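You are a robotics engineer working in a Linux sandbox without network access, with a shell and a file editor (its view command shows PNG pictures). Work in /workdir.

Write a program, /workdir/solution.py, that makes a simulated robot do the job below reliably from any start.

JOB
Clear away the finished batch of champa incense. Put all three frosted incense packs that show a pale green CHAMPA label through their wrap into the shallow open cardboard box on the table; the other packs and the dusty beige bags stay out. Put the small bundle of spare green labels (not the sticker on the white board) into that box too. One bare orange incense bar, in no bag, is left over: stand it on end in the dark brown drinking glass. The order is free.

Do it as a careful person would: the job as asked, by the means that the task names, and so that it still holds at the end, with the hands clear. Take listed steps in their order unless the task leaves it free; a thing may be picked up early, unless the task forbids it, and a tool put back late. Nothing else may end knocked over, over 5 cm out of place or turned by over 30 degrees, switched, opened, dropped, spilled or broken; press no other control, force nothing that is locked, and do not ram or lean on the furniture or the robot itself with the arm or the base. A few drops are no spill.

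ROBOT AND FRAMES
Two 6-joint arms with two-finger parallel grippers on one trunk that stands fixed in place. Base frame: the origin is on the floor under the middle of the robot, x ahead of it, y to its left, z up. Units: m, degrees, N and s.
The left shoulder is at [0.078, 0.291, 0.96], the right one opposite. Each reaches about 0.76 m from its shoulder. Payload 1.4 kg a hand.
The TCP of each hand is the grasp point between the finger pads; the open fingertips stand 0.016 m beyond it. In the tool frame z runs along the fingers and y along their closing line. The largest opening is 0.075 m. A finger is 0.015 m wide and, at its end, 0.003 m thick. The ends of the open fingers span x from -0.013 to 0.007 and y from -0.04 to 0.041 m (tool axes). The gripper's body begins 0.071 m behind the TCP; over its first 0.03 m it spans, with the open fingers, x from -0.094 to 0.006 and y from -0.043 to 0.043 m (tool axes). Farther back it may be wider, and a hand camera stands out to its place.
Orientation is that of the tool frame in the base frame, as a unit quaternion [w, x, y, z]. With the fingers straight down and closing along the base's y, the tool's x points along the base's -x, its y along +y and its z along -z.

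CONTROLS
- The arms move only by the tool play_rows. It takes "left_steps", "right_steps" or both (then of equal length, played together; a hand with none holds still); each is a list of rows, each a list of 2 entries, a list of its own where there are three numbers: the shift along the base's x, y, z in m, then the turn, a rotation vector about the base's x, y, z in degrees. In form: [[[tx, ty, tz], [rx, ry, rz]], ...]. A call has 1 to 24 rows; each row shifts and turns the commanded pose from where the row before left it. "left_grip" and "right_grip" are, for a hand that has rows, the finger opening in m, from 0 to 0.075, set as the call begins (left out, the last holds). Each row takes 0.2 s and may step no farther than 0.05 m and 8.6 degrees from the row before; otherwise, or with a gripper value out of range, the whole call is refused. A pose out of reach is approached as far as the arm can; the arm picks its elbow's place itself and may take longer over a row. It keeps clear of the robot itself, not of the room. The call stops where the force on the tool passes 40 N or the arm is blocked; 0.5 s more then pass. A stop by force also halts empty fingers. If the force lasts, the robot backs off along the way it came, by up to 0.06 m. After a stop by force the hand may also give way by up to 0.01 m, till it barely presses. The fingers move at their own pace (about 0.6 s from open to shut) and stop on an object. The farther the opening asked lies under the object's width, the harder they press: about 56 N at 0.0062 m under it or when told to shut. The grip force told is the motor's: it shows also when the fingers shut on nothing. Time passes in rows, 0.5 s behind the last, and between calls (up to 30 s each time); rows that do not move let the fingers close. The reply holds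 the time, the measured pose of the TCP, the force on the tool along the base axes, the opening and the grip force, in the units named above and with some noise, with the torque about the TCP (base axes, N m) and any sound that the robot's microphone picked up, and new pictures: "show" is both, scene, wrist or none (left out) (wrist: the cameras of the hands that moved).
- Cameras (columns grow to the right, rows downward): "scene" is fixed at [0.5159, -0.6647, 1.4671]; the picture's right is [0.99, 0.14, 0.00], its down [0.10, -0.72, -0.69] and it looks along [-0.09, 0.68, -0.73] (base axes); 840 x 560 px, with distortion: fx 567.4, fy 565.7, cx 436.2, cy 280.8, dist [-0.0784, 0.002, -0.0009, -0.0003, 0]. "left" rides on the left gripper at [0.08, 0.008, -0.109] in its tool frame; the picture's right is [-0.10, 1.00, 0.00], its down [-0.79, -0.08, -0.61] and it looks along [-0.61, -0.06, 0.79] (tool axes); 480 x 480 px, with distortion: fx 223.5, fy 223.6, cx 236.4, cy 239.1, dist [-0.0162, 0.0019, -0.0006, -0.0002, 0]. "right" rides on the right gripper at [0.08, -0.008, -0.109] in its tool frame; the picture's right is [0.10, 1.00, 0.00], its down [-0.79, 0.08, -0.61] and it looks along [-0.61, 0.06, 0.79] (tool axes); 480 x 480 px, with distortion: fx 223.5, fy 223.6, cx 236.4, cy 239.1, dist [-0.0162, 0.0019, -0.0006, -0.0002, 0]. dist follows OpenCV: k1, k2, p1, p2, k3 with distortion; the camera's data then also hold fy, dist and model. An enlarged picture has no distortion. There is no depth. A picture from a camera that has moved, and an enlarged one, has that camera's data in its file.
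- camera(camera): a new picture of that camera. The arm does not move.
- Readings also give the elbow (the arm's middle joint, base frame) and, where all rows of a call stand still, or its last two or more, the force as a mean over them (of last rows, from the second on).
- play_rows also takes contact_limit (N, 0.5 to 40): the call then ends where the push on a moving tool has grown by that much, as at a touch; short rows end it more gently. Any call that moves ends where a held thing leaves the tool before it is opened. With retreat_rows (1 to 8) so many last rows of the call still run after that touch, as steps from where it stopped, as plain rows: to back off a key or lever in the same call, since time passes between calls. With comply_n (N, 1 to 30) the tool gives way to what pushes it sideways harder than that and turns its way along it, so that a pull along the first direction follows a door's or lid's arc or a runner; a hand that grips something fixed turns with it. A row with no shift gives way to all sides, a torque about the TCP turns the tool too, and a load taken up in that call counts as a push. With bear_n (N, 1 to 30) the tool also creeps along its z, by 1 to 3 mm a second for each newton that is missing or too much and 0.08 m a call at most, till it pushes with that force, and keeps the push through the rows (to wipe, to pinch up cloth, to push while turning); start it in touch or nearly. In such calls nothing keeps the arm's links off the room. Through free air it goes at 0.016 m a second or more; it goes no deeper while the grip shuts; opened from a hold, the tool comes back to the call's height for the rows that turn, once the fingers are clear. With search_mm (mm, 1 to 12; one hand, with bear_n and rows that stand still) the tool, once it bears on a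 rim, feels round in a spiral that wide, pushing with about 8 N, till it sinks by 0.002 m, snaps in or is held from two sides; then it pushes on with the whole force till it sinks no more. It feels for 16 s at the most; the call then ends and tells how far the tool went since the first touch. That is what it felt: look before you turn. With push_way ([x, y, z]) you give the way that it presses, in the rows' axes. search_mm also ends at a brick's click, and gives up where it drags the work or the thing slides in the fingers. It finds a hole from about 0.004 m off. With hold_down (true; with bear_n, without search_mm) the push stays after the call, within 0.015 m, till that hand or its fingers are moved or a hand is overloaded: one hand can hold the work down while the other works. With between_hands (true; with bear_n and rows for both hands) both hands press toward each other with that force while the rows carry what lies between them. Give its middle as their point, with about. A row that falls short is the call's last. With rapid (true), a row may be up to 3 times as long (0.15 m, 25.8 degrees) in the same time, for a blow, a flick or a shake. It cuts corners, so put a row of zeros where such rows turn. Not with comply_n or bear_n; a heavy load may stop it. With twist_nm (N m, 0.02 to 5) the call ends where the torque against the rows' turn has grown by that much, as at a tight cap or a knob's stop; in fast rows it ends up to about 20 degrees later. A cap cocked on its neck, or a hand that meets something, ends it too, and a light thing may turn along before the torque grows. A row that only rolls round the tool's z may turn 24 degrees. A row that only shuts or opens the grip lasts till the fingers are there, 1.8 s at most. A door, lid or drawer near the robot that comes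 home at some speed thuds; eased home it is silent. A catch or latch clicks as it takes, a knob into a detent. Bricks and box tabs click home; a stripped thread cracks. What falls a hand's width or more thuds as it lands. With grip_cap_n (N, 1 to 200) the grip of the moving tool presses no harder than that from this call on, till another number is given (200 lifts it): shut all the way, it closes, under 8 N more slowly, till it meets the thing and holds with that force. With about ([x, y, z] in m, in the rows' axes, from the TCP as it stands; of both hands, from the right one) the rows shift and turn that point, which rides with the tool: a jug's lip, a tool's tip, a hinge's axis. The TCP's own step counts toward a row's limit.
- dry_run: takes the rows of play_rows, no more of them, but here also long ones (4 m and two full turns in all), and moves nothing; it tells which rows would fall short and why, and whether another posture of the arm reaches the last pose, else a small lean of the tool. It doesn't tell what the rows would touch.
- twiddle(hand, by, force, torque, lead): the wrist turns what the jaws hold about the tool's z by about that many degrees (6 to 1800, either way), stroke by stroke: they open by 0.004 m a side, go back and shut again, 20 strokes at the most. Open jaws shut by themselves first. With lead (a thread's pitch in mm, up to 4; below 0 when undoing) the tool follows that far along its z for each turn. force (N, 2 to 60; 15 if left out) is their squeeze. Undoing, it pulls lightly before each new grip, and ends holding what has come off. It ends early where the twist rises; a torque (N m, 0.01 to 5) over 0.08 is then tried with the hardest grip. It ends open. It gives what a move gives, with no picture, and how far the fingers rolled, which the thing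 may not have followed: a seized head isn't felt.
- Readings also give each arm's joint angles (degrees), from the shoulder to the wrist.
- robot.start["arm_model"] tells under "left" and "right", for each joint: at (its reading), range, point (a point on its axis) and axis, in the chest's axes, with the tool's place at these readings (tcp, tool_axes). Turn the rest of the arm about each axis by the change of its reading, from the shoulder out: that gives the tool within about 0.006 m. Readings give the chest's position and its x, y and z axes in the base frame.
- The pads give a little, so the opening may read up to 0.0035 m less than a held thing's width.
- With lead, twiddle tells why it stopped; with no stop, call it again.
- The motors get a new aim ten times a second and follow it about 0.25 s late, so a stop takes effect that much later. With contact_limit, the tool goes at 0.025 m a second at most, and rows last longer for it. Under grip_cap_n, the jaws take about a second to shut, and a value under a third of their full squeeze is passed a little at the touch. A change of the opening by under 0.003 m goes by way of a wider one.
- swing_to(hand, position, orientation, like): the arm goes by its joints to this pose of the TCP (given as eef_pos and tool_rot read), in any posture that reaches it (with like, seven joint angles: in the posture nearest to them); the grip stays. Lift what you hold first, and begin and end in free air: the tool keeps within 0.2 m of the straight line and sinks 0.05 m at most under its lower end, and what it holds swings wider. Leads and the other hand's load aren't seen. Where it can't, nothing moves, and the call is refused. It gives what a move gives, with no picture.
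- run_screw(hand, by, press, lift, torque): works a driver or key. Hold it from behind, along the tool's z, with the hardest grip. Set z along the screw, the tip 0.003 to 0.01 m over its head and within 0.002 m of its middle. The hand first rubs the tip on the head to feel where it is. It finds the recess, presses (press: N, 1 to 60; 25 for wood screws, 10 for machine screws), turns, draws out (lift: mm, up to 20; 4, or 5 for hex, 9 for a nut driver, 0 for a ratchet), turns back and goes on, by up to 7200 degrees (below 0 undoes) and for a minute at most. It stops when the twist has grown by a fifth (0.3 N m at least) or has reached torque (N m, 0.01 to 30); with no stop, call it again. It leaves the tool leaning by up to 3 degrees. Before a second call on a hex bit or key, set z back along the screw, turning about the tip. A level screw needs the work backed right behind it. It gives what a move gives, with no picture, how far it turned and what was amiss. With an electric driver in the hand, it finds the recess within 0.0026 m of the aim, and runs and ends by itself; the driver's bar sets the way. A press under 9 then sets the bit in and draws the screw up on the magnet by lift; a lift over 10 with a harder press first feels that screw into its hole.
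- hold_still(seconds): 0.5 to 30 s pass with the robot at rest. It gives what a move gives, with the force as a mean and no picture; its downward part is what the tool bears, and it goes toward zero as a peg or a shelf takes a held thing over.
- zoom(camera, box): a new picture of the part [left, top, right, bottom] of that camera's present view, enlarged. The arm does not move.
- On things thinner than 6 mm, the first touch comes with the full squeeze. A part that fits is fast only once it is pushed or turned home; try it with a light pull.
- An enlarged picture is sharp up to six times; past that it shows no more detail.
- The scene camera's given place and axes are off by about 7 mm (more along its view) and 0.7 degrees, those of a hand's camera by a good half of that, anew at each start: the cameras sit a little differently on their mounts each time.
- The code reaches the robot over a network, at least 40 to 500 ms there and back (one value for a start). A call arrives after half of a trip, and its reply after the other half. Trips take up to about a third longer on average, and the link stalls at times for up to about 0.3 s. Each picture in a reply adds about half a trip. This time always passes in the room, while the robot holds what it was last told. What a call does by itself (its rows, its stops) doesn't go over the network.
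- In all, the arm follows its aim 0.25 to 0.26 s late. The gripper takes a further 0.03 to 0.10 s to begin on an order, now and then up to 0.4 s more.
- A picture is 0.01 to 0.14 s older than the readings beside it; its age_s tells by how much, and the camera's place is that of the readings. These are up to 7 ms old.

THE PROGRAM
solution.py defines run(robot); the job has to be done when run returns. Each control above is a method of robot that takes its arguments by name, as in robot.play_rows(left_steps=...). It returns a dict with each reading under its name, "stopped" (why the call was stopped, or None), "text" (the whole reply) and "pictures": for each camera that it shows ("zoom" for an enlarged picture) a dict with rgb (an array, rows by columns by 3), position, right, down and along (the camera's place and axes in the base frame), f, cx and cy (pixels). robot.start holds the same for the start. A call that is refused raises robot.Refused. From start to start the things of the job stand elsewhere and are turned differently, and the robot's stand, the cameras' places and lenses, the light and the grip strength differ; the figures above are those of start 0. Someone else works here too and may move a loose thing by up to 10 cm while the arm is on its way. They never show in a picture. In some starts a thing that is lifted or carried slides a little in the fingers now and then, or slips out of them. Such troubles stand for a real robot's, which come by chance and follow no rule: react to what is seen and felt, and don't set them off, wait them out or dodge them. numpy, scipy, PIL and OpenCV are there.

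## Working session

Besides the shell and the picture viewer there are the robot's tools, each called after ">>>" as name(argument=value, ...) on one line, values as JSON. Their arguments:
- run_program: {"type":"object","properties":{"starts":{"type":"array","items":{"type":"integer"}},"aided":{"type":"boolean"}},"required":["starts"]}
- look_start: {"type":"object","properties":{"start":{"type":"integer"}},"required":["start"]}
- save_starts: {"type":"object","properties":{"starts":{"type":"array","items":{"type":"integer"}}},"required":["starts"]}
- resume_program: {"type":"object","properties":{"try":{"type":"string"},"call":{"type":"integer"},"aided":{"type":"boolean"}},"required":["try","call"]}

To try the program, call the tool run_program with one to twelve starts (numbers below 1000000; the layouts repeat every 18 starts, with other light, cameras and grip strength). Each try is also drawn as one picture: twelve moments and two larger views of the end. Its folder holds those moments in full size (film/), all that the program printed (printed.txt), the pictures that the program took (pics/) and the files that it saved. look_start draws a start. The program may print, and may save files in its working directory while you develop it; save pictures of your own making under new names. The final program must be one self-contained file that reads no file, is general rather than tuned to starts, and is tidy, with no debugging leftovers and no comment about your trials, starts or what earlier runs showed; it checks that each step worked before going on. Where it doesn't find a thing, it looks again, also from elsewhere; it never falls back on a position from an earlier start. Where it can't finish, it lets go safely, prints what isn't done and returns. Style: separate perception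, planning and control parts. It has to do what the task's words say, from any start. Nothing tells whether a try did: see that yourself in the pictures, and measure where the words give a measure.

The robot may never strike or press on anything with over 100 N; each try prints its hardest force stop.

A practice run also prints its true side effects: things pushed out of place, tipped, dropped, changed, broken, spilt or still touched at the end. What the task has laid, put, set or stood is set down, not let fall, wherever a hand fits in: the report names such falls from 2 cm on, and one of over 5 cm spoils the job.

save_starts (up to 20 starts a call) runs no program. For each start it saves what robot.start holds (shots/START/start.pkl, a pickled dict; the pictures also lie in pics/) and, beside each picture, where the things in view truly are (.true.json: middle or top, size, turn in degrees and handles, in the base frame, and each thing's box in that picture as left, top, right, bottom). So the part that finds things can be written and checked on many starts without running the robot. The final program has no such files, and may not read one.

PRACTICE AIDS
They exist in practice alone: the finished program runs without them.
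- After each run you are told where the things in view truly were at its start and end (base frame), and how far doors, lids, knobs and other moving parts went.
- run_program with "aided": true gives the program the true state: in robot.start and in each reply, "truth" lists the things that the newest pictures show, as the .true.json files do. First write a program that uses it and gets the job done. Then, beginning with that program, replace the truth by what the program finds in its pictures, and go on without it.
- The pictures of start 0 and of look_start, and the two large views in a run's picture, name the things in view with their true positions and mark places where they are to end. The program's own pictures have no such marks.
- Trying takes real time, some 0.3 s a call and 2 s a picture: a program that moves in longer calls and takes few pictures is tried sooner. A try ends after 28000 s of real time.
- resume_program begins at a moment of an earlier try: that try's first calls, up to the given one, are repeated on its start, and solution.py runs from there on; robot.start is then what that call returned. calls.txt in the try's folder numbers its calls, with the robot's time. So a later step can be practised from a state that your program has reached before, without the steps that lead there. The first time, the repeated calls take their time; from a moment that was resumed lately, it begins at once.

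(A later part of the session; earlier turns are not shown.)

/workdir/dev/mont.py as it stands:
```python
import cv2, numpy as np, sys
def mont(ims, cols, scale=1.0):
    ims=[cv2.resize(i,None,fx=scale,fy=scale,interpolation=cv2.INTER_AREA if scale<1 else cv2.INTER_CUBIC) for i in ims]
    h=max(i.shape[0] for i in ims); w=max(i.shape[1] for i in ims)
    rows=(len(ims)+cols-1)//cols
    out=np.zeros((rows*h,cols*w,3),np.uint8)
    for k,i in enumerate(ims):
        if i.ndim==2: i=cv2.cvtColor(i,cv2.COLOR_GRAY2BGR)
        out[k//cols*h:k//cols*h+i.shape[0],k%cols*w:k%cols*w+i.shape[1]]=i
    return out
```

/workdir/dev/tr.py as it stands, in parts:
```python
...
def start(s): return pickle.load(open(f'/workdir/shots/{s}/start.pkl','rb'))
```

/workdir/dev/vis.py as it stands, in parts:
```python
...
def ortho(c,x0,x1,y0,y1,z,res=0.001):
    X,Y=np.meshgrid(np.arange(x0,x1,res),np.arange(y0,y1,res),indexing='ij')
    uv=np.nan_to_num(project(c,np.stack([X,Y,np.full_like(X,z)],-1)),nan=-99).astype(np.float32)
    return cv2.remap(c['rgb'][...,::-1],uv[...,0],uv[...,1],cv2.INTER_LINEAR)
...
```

```bash
cd /workdir; cat dev/kin0.py dev/truepose.py dev/hand.py; cat shots/0/pics/*scene*.true.json | head -c 6000
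```

```text
from vis import *
def quat_R(q): return Rot.from_quat([q[1],q[2],q[3],q[0]]).as_matrix()
def fk(m,q,chest):
    R=np.eye(3); t=np.zeros(3)
    for a,p,d in zip(m['axis'],m['point'],np.array(q)-m['at']):
        if np.linalg.norm(a)<.5: continue
        Ri=Rot.from_rotvec(np.array(a)/np.linalg.norm(a)*np.radians(d)).as_matrix(); p=np.array(p)
        t=t+R@(p-Ri@p); R=R@Ri
    return R@m['tcp']+t+chest, R@np.array(m['tool_axes']).T
if __name__=='__main__':
    L=pickle.load(open('../runs/004_start8/log.pkl','rb')); s=L[0][1]
    for tag,r in L:
        if 'left_eef_pos' in r:
          for h in('left','right'):
            p,R=fk(s['arm_model'][h],r[h+'_joint angles'],np.array(s['chest position']))
            print(h,((p-r[h+'_eef_pos'])*1000).round(1),Rot.from_matrix(R@quat_R(r[h+'_tool_rot']).T).as_rotvec(degrees=True).round(1),end=' ')
          print([k for k in r if 'short' in k or 'left_' not in k and 'right_' not in k][3:])
    print(L[6][1]['text'])
    for h in('left','right'):
      m=s['arm_model'][h]
      q=np.array([0,0,0,90,0,90,0.])
      R=np.eye(3); t=np.zeros(3)
      for a,p,d in zip(m['axis'],m['point'],q-m['at']):
        if np.linalg.norm(a)<.5: continue
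        print(h,(R@p+t).round(4),(R@a).round(3))
        Ri=Rot.from_rotvec(np.array(a)/np.linalg.norm(a)*np.radians(d)).as_matrix(); p=np.array(p)
        t=t+R@(p-Ri@p); R=R@Ri
      print(fk(m,q,0))
from vis import *
from scipy.optimize import least_squares
def corners(t):
    if 'corners' in t: return None
    r=rect(t); return np.array([[*p,z] for p in r for z in t['foot_top_z']])
def pert(c,x):
    R=Rot.from_rotvec(x[3:6]).as_matrix(); d=dict(c); d['position']=c['position']+x[:3]
    for k in('right','down','along'): d[k]=R@c[k]
    return d
def fit(c,T):
    h,w=c['rgb'].shape[:2]
    T=[t for t in T if 'box' in t and 'size' in t and t['tilt']==0 and 'tape' not in t['name']]
    def res(x):
        d=pert(c,x); out=[]
        for t in T:
            uv=project(d,corners(t)); b=np.r_[uv.min(0),uv.max(0)]; B=np.array(t['box'],float)
            ok=(B>0)&(B<np.array([w,h,w,h])-1)
            out+=list(np.nan_to_num((b-B)*ok))
        return np.array(out)
    r=least_squares(res,np.zeros(6),loss='soft_l1',x_scale=0.01)
    return r.x,r.fun
if __name__=='__main__':
  for s in range(18):
    d=start(s)
    for n in('scene','left','right'):
        T=json.load(open(f'/workdir/shots/{s}/pics/000_{n}.true.json'))['things']
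        x,f=fit(d['pictures'][n],T); print(s,n,(x[:3]*1000).round(1),np.degrees(x[3:]).round(2),np.abs(f).mean().round(2),np.abs(f).max().round(1),len(f))
from vis import *
from kin0 import quat_R
def boxedges(lo,hi):
    import itertools
    P=np.array(list(itertools.product(*zip(lo,hi))))
    return [(P[i],P[j]) for i in range(8) for j in range(i) if bin(i^j).count('1')==1]
def edges(w):
    E=[]
    sec=[(0.016,-0.006,0.004,0.002),(0.0,-0.013,0.006,0.006),(-0.02,-0.032,0.007,0.012),(-0.04,-0.06,0.007,0.019),(-0.055,-0.094,0.007,0.024),(-0.075,-0.094,0.007,0.024)]
    for s in(1,-1):
        rings=[np.array([[a,s*w/2,z],[b,s*w/2,z],[b,s*(w/2+t),z],[a,s*(w/2+t),z]]) for z,a,b,t in sec]
        for r in rings: E+=[(r[i],r[i-1]) for i in range(4)]
        for r,q in zip(rings,rings[1:]): E+=list(zip(r,q))
    E+=boxedges([-0.094,-0.05,-0.095],[0.006,0.05,-0.075])
    E+=boxedges([-0.074,-0.03,-0.2],[-0.014,0.03,-0.095])
    E+=boxedges([0.072,-0.005,-0.135],[0.104,0.021,-0.103])
    return E
if __name__=='__main__':
  ims=[]
  for run,h,ks in(('003_start14','left',(8,14,16,18,20)),('005_start17','right',(10,))):
    L=pickle.load(open(f'../runs/{run}/log.pkl','rb'))
    for k in ks:
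        j=k
        while 'left_eef_pos' not in L[j][1]: j-=1
        r=L[j][1]; c=L[k][1]['pictures']['zoom']; p=np.array(r[h+'_eef_pos']); R=quat_R(r[h+'_tool_rot'])
        im=(255*(c['rgb'][...,::-1]/255.)**0.55).astype(np.uint8).copy()
        for a,b in edges(r[h+'_grip_width']):
            u=project(c,np.array([a,b])@R.T+p); cv2.line(im,*[tuple((q*8).astype(int)) for q in u],(0,0,255),1,cv2.LINE_AA,3)
        ims.append(im)
  cv2.imwrite('../pics/a.png',mont(ims,2,1))
{"time_s": 0.0, "things": [{"name": "incense bar", "centre": [0.47, 0.02, 0.755], "size": [0.014, 0.17, 0.011], "yaw": -90.0, "tilt": 0, "foot_top_z": [0.75, 0.761], "box": [411, 275, 508, 294]}, {"name": "tumbler", "top": [0.627, -0.043, 0.754], "size": [0.045, 0.045], "yaw": -157.0}, {"name": "incense pack", "centre": [0.362, 0.083, 0.757], "size": [0.036, 0.179, 0.013], "yaw": 84.0, "tilt": 0, "foot_top_z": [0.75, 0.763], "box": [355, 238, 454, 271]}, {"name": "order box", "top": [0.414, -0.216, 0.754], "size": [0.206, 0.246], "yaw": -19.0}, {"name": "incense pack", "centre": [0.486, 0.152, 0.758], "size": [0.034, 0.186, 0.016], "yaw": -97.0, "tilt": 0, "foot_top_z": [0.75, 0.766], "box": [424, 220, 525, 252]}, {"name": "bundle of champa labels", "centre": [0.686, 0.141, 0.755], "size": [0.034, 0.048, 0.011], "yaw": 19.0, "tilt": 0, "foot_top_z": [0.75, 0.761], "box": [567, 239, 594, 262]}, {"name": "incense pack", "centre": [0.472, 0.192, 0.757], "size": [0.042, 0.184, 0.013], "yaw": -97.0, "tilt": 0, "foot_top_z": [0.75, 0.763], "box": [420, 205, 518, 234]}, {"name": "open order box", "centre": [0.414, -0.216, 0.785], "size": [0.22, 0.26, 0.07], "yaw": -19.0, "tilt": 0, "foot_top_z": [0.75, 0.82], "box": [282, 285, 511, 505]}, {"name": "incense pack", "centre": [0.465, 0.263, 0.757], "size": [0.036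, 0.184, 0.013], "yaw": -107.0, "tilt": 0, "foot_top_z": [0.75, 0.763], "box": [423, 181, 514, 218]}, {"name": "incense pack", "centre": [0.469, 0.302, 0.763], "size": [0.029, 0.202, 0.025], "yaw": -106.0, "tilt": 0, "foot_top_z": [0.75, 0.775], "box": [426, 166, 521, 206]}, {"name": "incense pack", "centre": [0.465, 0.342, 0.761], "size": [0.042, 0.182, 0.016], "yaw": -106.0, "tilt": 4, "foot_top_z": [0.75, 0.772], "box": [429, 158, 516, 188]}, {"name": "label slip", "centre": [0.529, 0.065, 0.751], "corners": [[0.554, 0.057, 0.751], [0.552, 0.078, 0.751], [0.505, 0.074, 0.751], [0.506, 0.053, 0.751]], "top_z": 0.751, "box": [481, 267, 508, 277]}, {"name": "sealed bundle of cellophane bags", "centre": [0.454, 0.421, 0.752], "corners": [[0.597, 0.387, 0.753], [0.344, 0.518, 0.753], [0.311, 0.456, 0.753], [0.564, 0.325, 0.752]], "top_z": 0.753, "box": [411, 131, 533, 187]}, {"name": "new cellophane bag", "centre": [0.449, 0.427, 0.755], "corners": [[0.578, 0.403, 0.755], [0.343, 0.513, 0.755], [0.315, 0.454, 0.755], [0.55, 0.344, 0.755]], "top_z": 0.756, "box": [414, 132, 524, 178]}, {"name": "dark brown glass tumbler", "centre": [0.627, -0.043, 0.813], "size": [0.076, 0.074, 0.125], "yaw": -157.0, "tilt": 0, "foot_top_z": [0.75, 0.875], "box": [529, 254, 587, 338]}, {"name": "small steel bowl", "centre": [0.66, 0.238, 0.77], "size": [0.095, 0.093, 0.041], "yaw": -90.0, "tilt": 0, "foot_top_z": [0.75, 0.791], "box": [543, 187, 593, 227]}]}
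```

```bash
cd /workdir/dev; cat > t1.py <<'E'
from vis import *
ims=[start(s)['pictures']['scene']['rgb'][...,::-1] for s in range(0,9)]
cv2.imwrite('../pics/a.png',mont(ims,3,0.75))
ims=[start(s)['pictures']['scene']['rgb'][...,::-1] for s in range(9,18)]
cv2.imwrite('../pics/b.png',mont(ims,3,0.75))
for s in range(18):
    c=start(s)['pictures']['scene']; print(s,np.round(c['position'],2),np.round(c['along'],2),round(c['f']), np.round(start(s)['left_eef_pos'],2),np.round(start(s)['right_eef_pos'],2))
E
python t1.py
```

```text
0 [ 0.52 -0.66  1.47] [-0.09  0.68 -0.73] 567 [0.3  0.15 1.01] [ 0.26 -0.09  1.01]
1 [0.71 0.77 1.63] [-0.3  -0.65 -0.7 ] 726 [0.26 0.09 1.01] [ 0.26 -0.09  1.01]
2 [0.84 0.04 1.55] [-0.56 -0.04 -0.83] 603 [0.28 0.18 1.01] [ 0.25 -0.1   1.01]
3 [0.92 0.41 1.4 ] [-0.59 -0.44 -0.68] 658 [0.29 0.16 1.01] [ 0.3  -0.14  1.01]
4 [0.73 0.43 1.45] [-0.45 -0.42 -0.79] 685 [0.29 0.16 1.01] [ 0.26 -0.08  1.01]
5 [ 1.08 -0.22  1.37] [-0.74  0.26 -0.62] 687 [0.26 0.09 1.01] [ 0.3  -0.15  1.01]
6 [ 0.98 -0.38  1.38] [-0.61  0.47 -0.63] 674 [0.31 0.13 1.01] [ 0.3  -0.16  1.01]
7 [0.98 0.19 1.87] [-0.48 -0.21 -0.85] 726 [0.3  0.14 1.01] [ 0.3  -0.14  1.01]
8 [0.99 0.35 1.38] [-0.6  -0.38 -0.7 ] 665 [0.31 0.13 1.01] [ 0.26 -0.09  1.01]
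9 [ 0.91 -0.15  1.54] [-0.62  0.13 -0.78] 620 [0.3  0.14 1.01] [ 0.31 -0.13  1.01]
10 [ 0.97 -0.01  1.4 ] [-0.74  0.06 -0.67] 631 [0.29 0.16 1.03] [ 0.26 -0.08  1.01]
11 [0.68 0.42 1.52] [-0.34 -0.37 -0.86] 695 [0.3  0.14 1.01] [ 0.26 -0.09  1.01]
12 [0.99 0.19 1.38] [-0.69 -0.26 -0.68] 690 [0.26 0.1  1.01] [ 0.26 -0.09  1.01]
13 [ 1.03 -0.21  1.79] [-0.56  0.19 -0.81] 726 [0.3  0.15 1.01] [ 0.3  -0.13  1.01]
14 [0.36 0.59 1.44] [-0.03 -0.65 -0.76] 726 [0.3  0.15 1.01] [ 0.26 -0.08  1.01]
15 [ 0.38 -0.93  1.7 ] [ 0.06  0.71 -0.7 ] 726 [0.26 0.08 1.01] [ 0.25 -0.1   1.01]
16 [0.62 0.44 1.53] [-0.27 -0.42 -0.87] 726 [0.28 0.19 1.03] [ 0.27 -0.06  1.01]
17 [ 0.9  -0.57  1.3 ] [-0.57  0.59 -0.57] 619 [0.3  0.13 1.01] [ 0.3  -0.14  1.01]
```

View /workdir/pics/a.png

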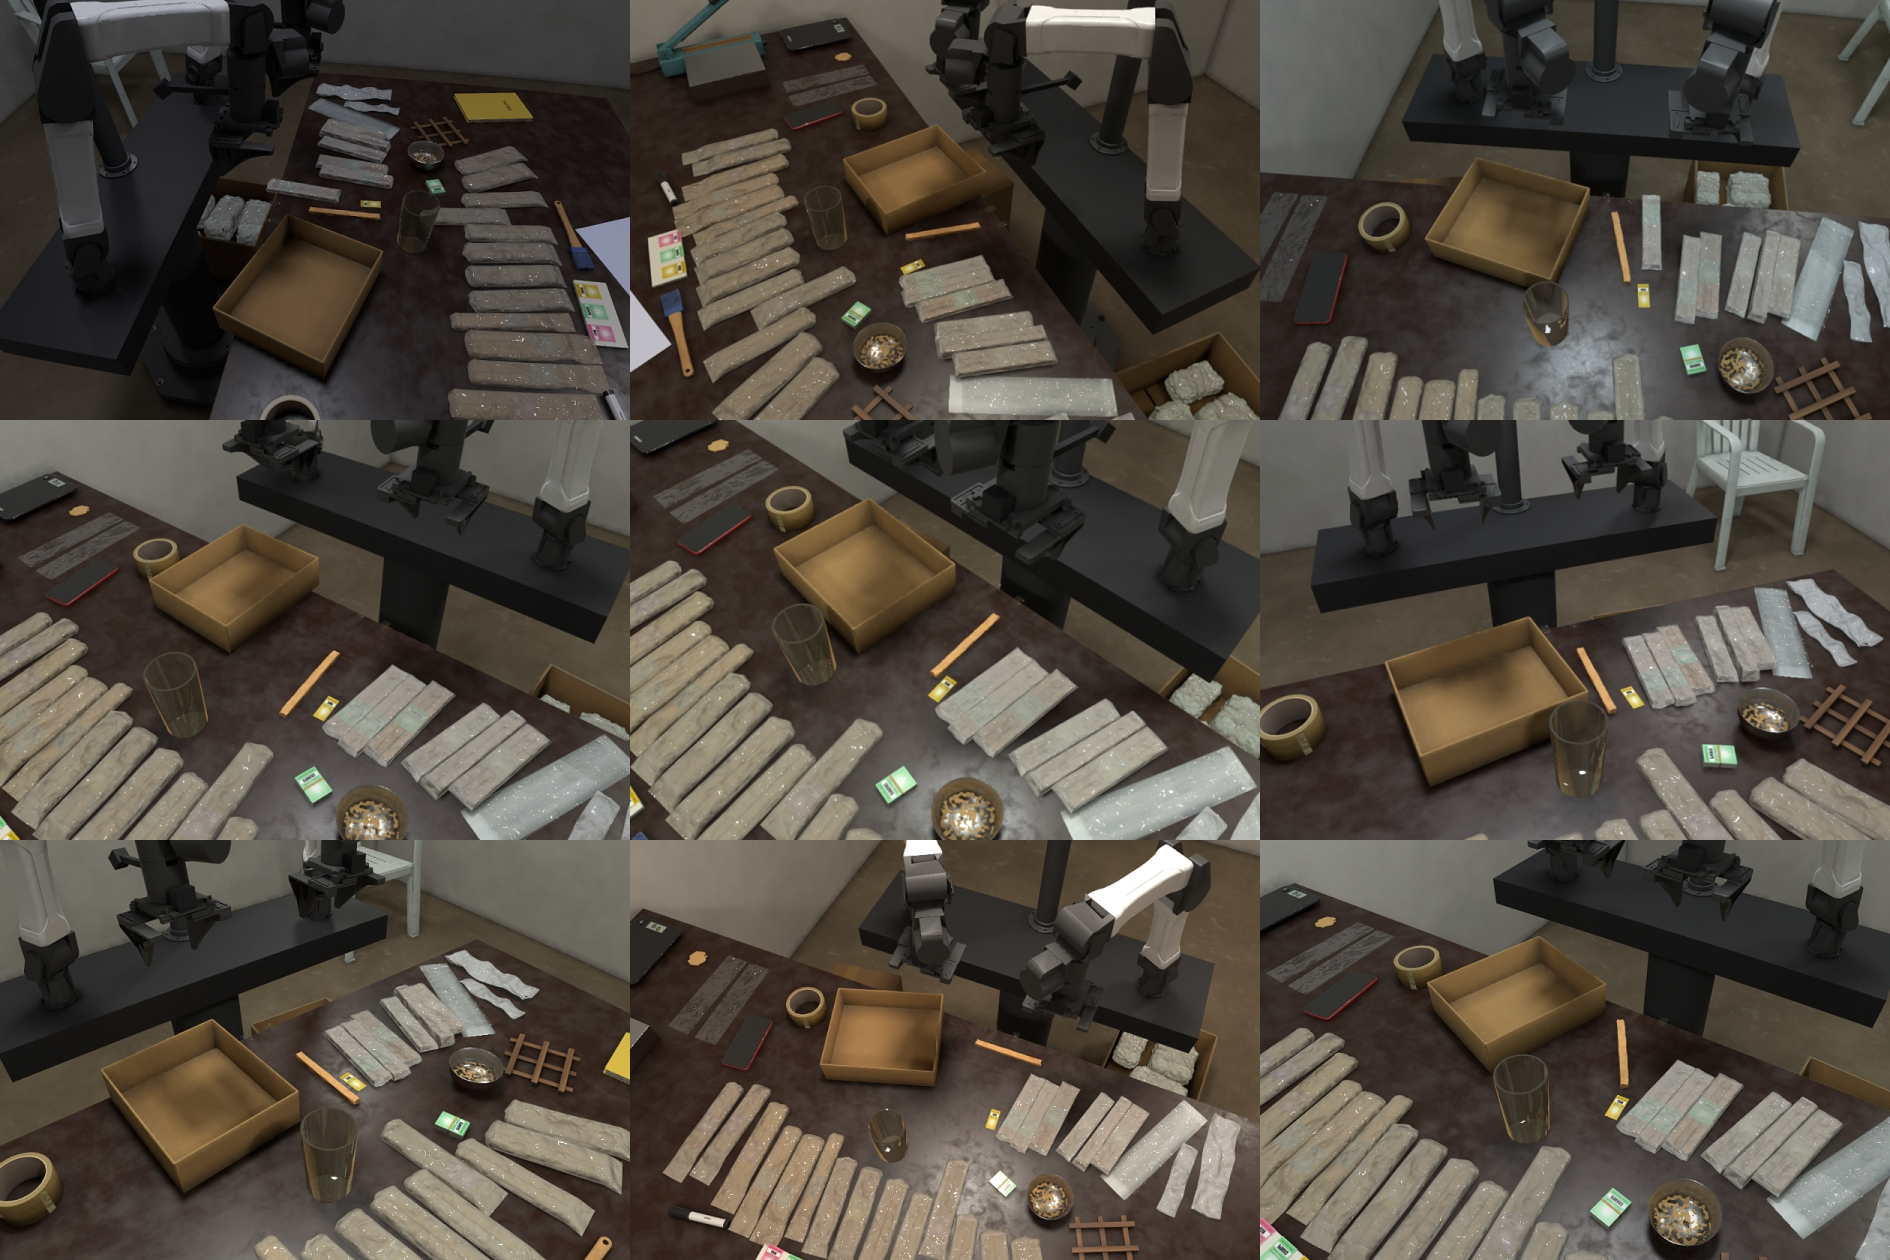

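View /workdir/pics/b.png

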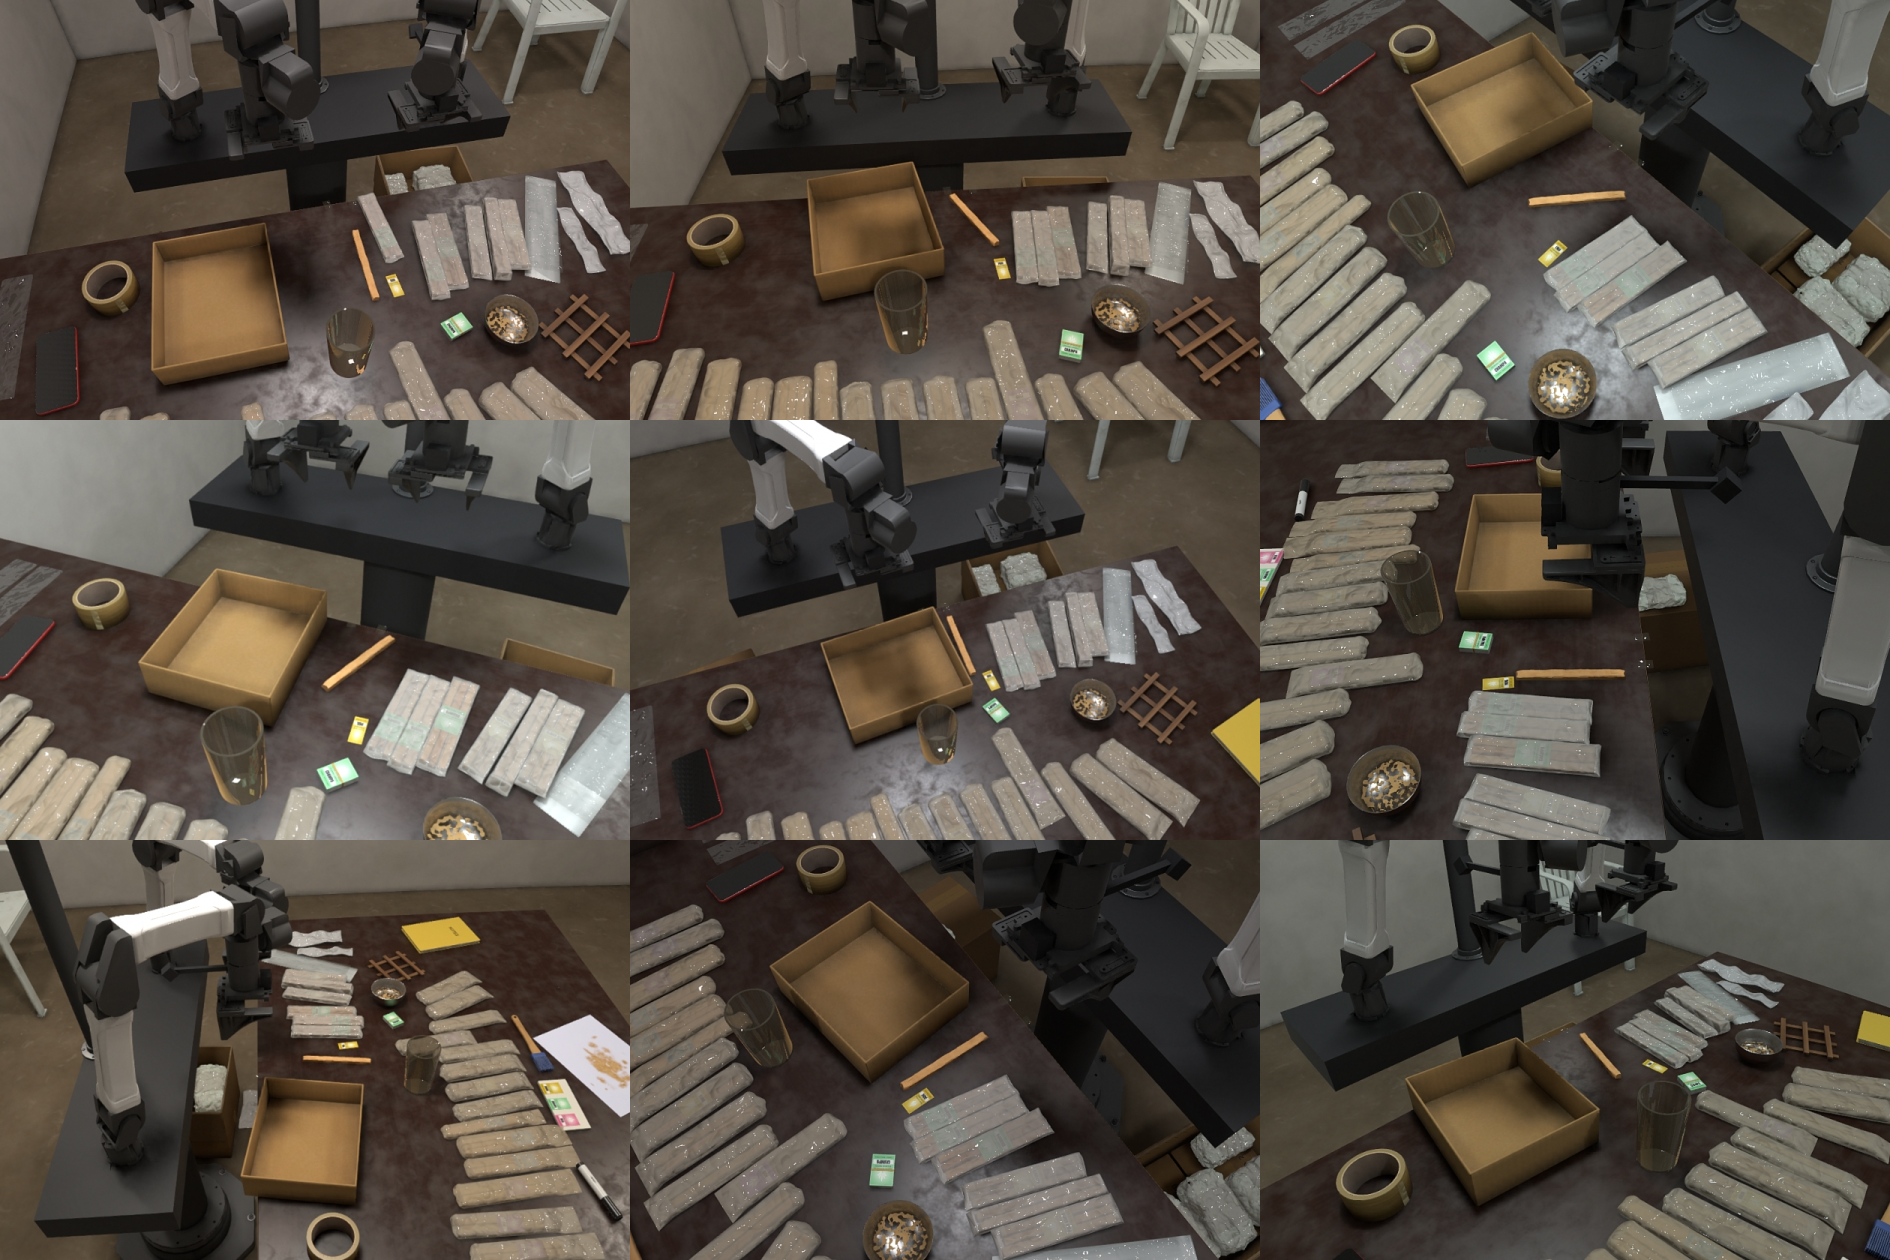

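```bash
cd /workdir/dev; cat > t1.py <<'E'
from vis import *
def feat(o,k):
    o=o.astype(np.float32); L=np.log(o+6)
    if k==0: f=L.mean(2); g=6
    else: f=L[...,2]-L[...,1]; g=20
    f=cv2.GaussianBlur(f,(0,0),1.5)-cv2.GaussianBlur(f,(0,0),8)
    return np.clip(128+128*g*f,0,255).astype(np.uint8)
ims=[]
for s in (8,0):
    L=pickle.load(open(f'../runs/004_start{s}/log.pkl','rb'))
    print([(i,t,list(r.get('pictures',{}))) for i,(t,r) in enumerate(L)])
    vs=[L[1][1]['pictures']['scene'],L[4][1]['pictures']['zoom'],L[2][1]['pictures']['left'],L[6][1]['pictures']['left']]
    for k in (0,1):
        ims+=[feat(ortho(c,0.25,0.75,-0.2,0.4,0.75,0.0015),k) for c in vs]
cv2.imwrite('../pics/a.png',mont(ims,4,1))
E
python t1.py
```

```text
[(0, 'start', ['scene', 'right', 'left']), (1, 'cam', ['scene']), (2, 'cam', ['left']), (3, 'hold', []), (4, 'zoom', ['zoom']), (5, 'go', ['left']), (6, 'go', ['left']), (7, 'go', ['left']), (8, 'go', ['left']), (9, 'go', ['left']), (10, 'go', []), (11, 'go', ['left']), (12, 'go', []), (13, 'go', ['right']), (14, 'go', ['right']), (15, 'go', ['right']), (16, 'go', ['right']), (17, 'go', ['right']), (18, 'go', ['scene', 'right'])]
[(0, 'start', ['scene', 'right', 'left']), (1, 'cam', ['scene']), (2, 'cam', ['left']), (3, 'hold', []), (4, 'zoom', ['zoom']), (5, 'go', ['left']), (6, 'go', ['left']), (7, 'go', ['left']), (8, 'go', ['left']), (9, 'go', ['left']), (10, 'go', []), (11, 'go', ['left']), (12, 'go', []), (13, 'go', ['right']), (14, 'go', ['right']), (15, 'go', ['right']), (16, 'go', ['right']), (17, 'go', ['right']), (18, 'go', ['scene', 'right'])]
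```

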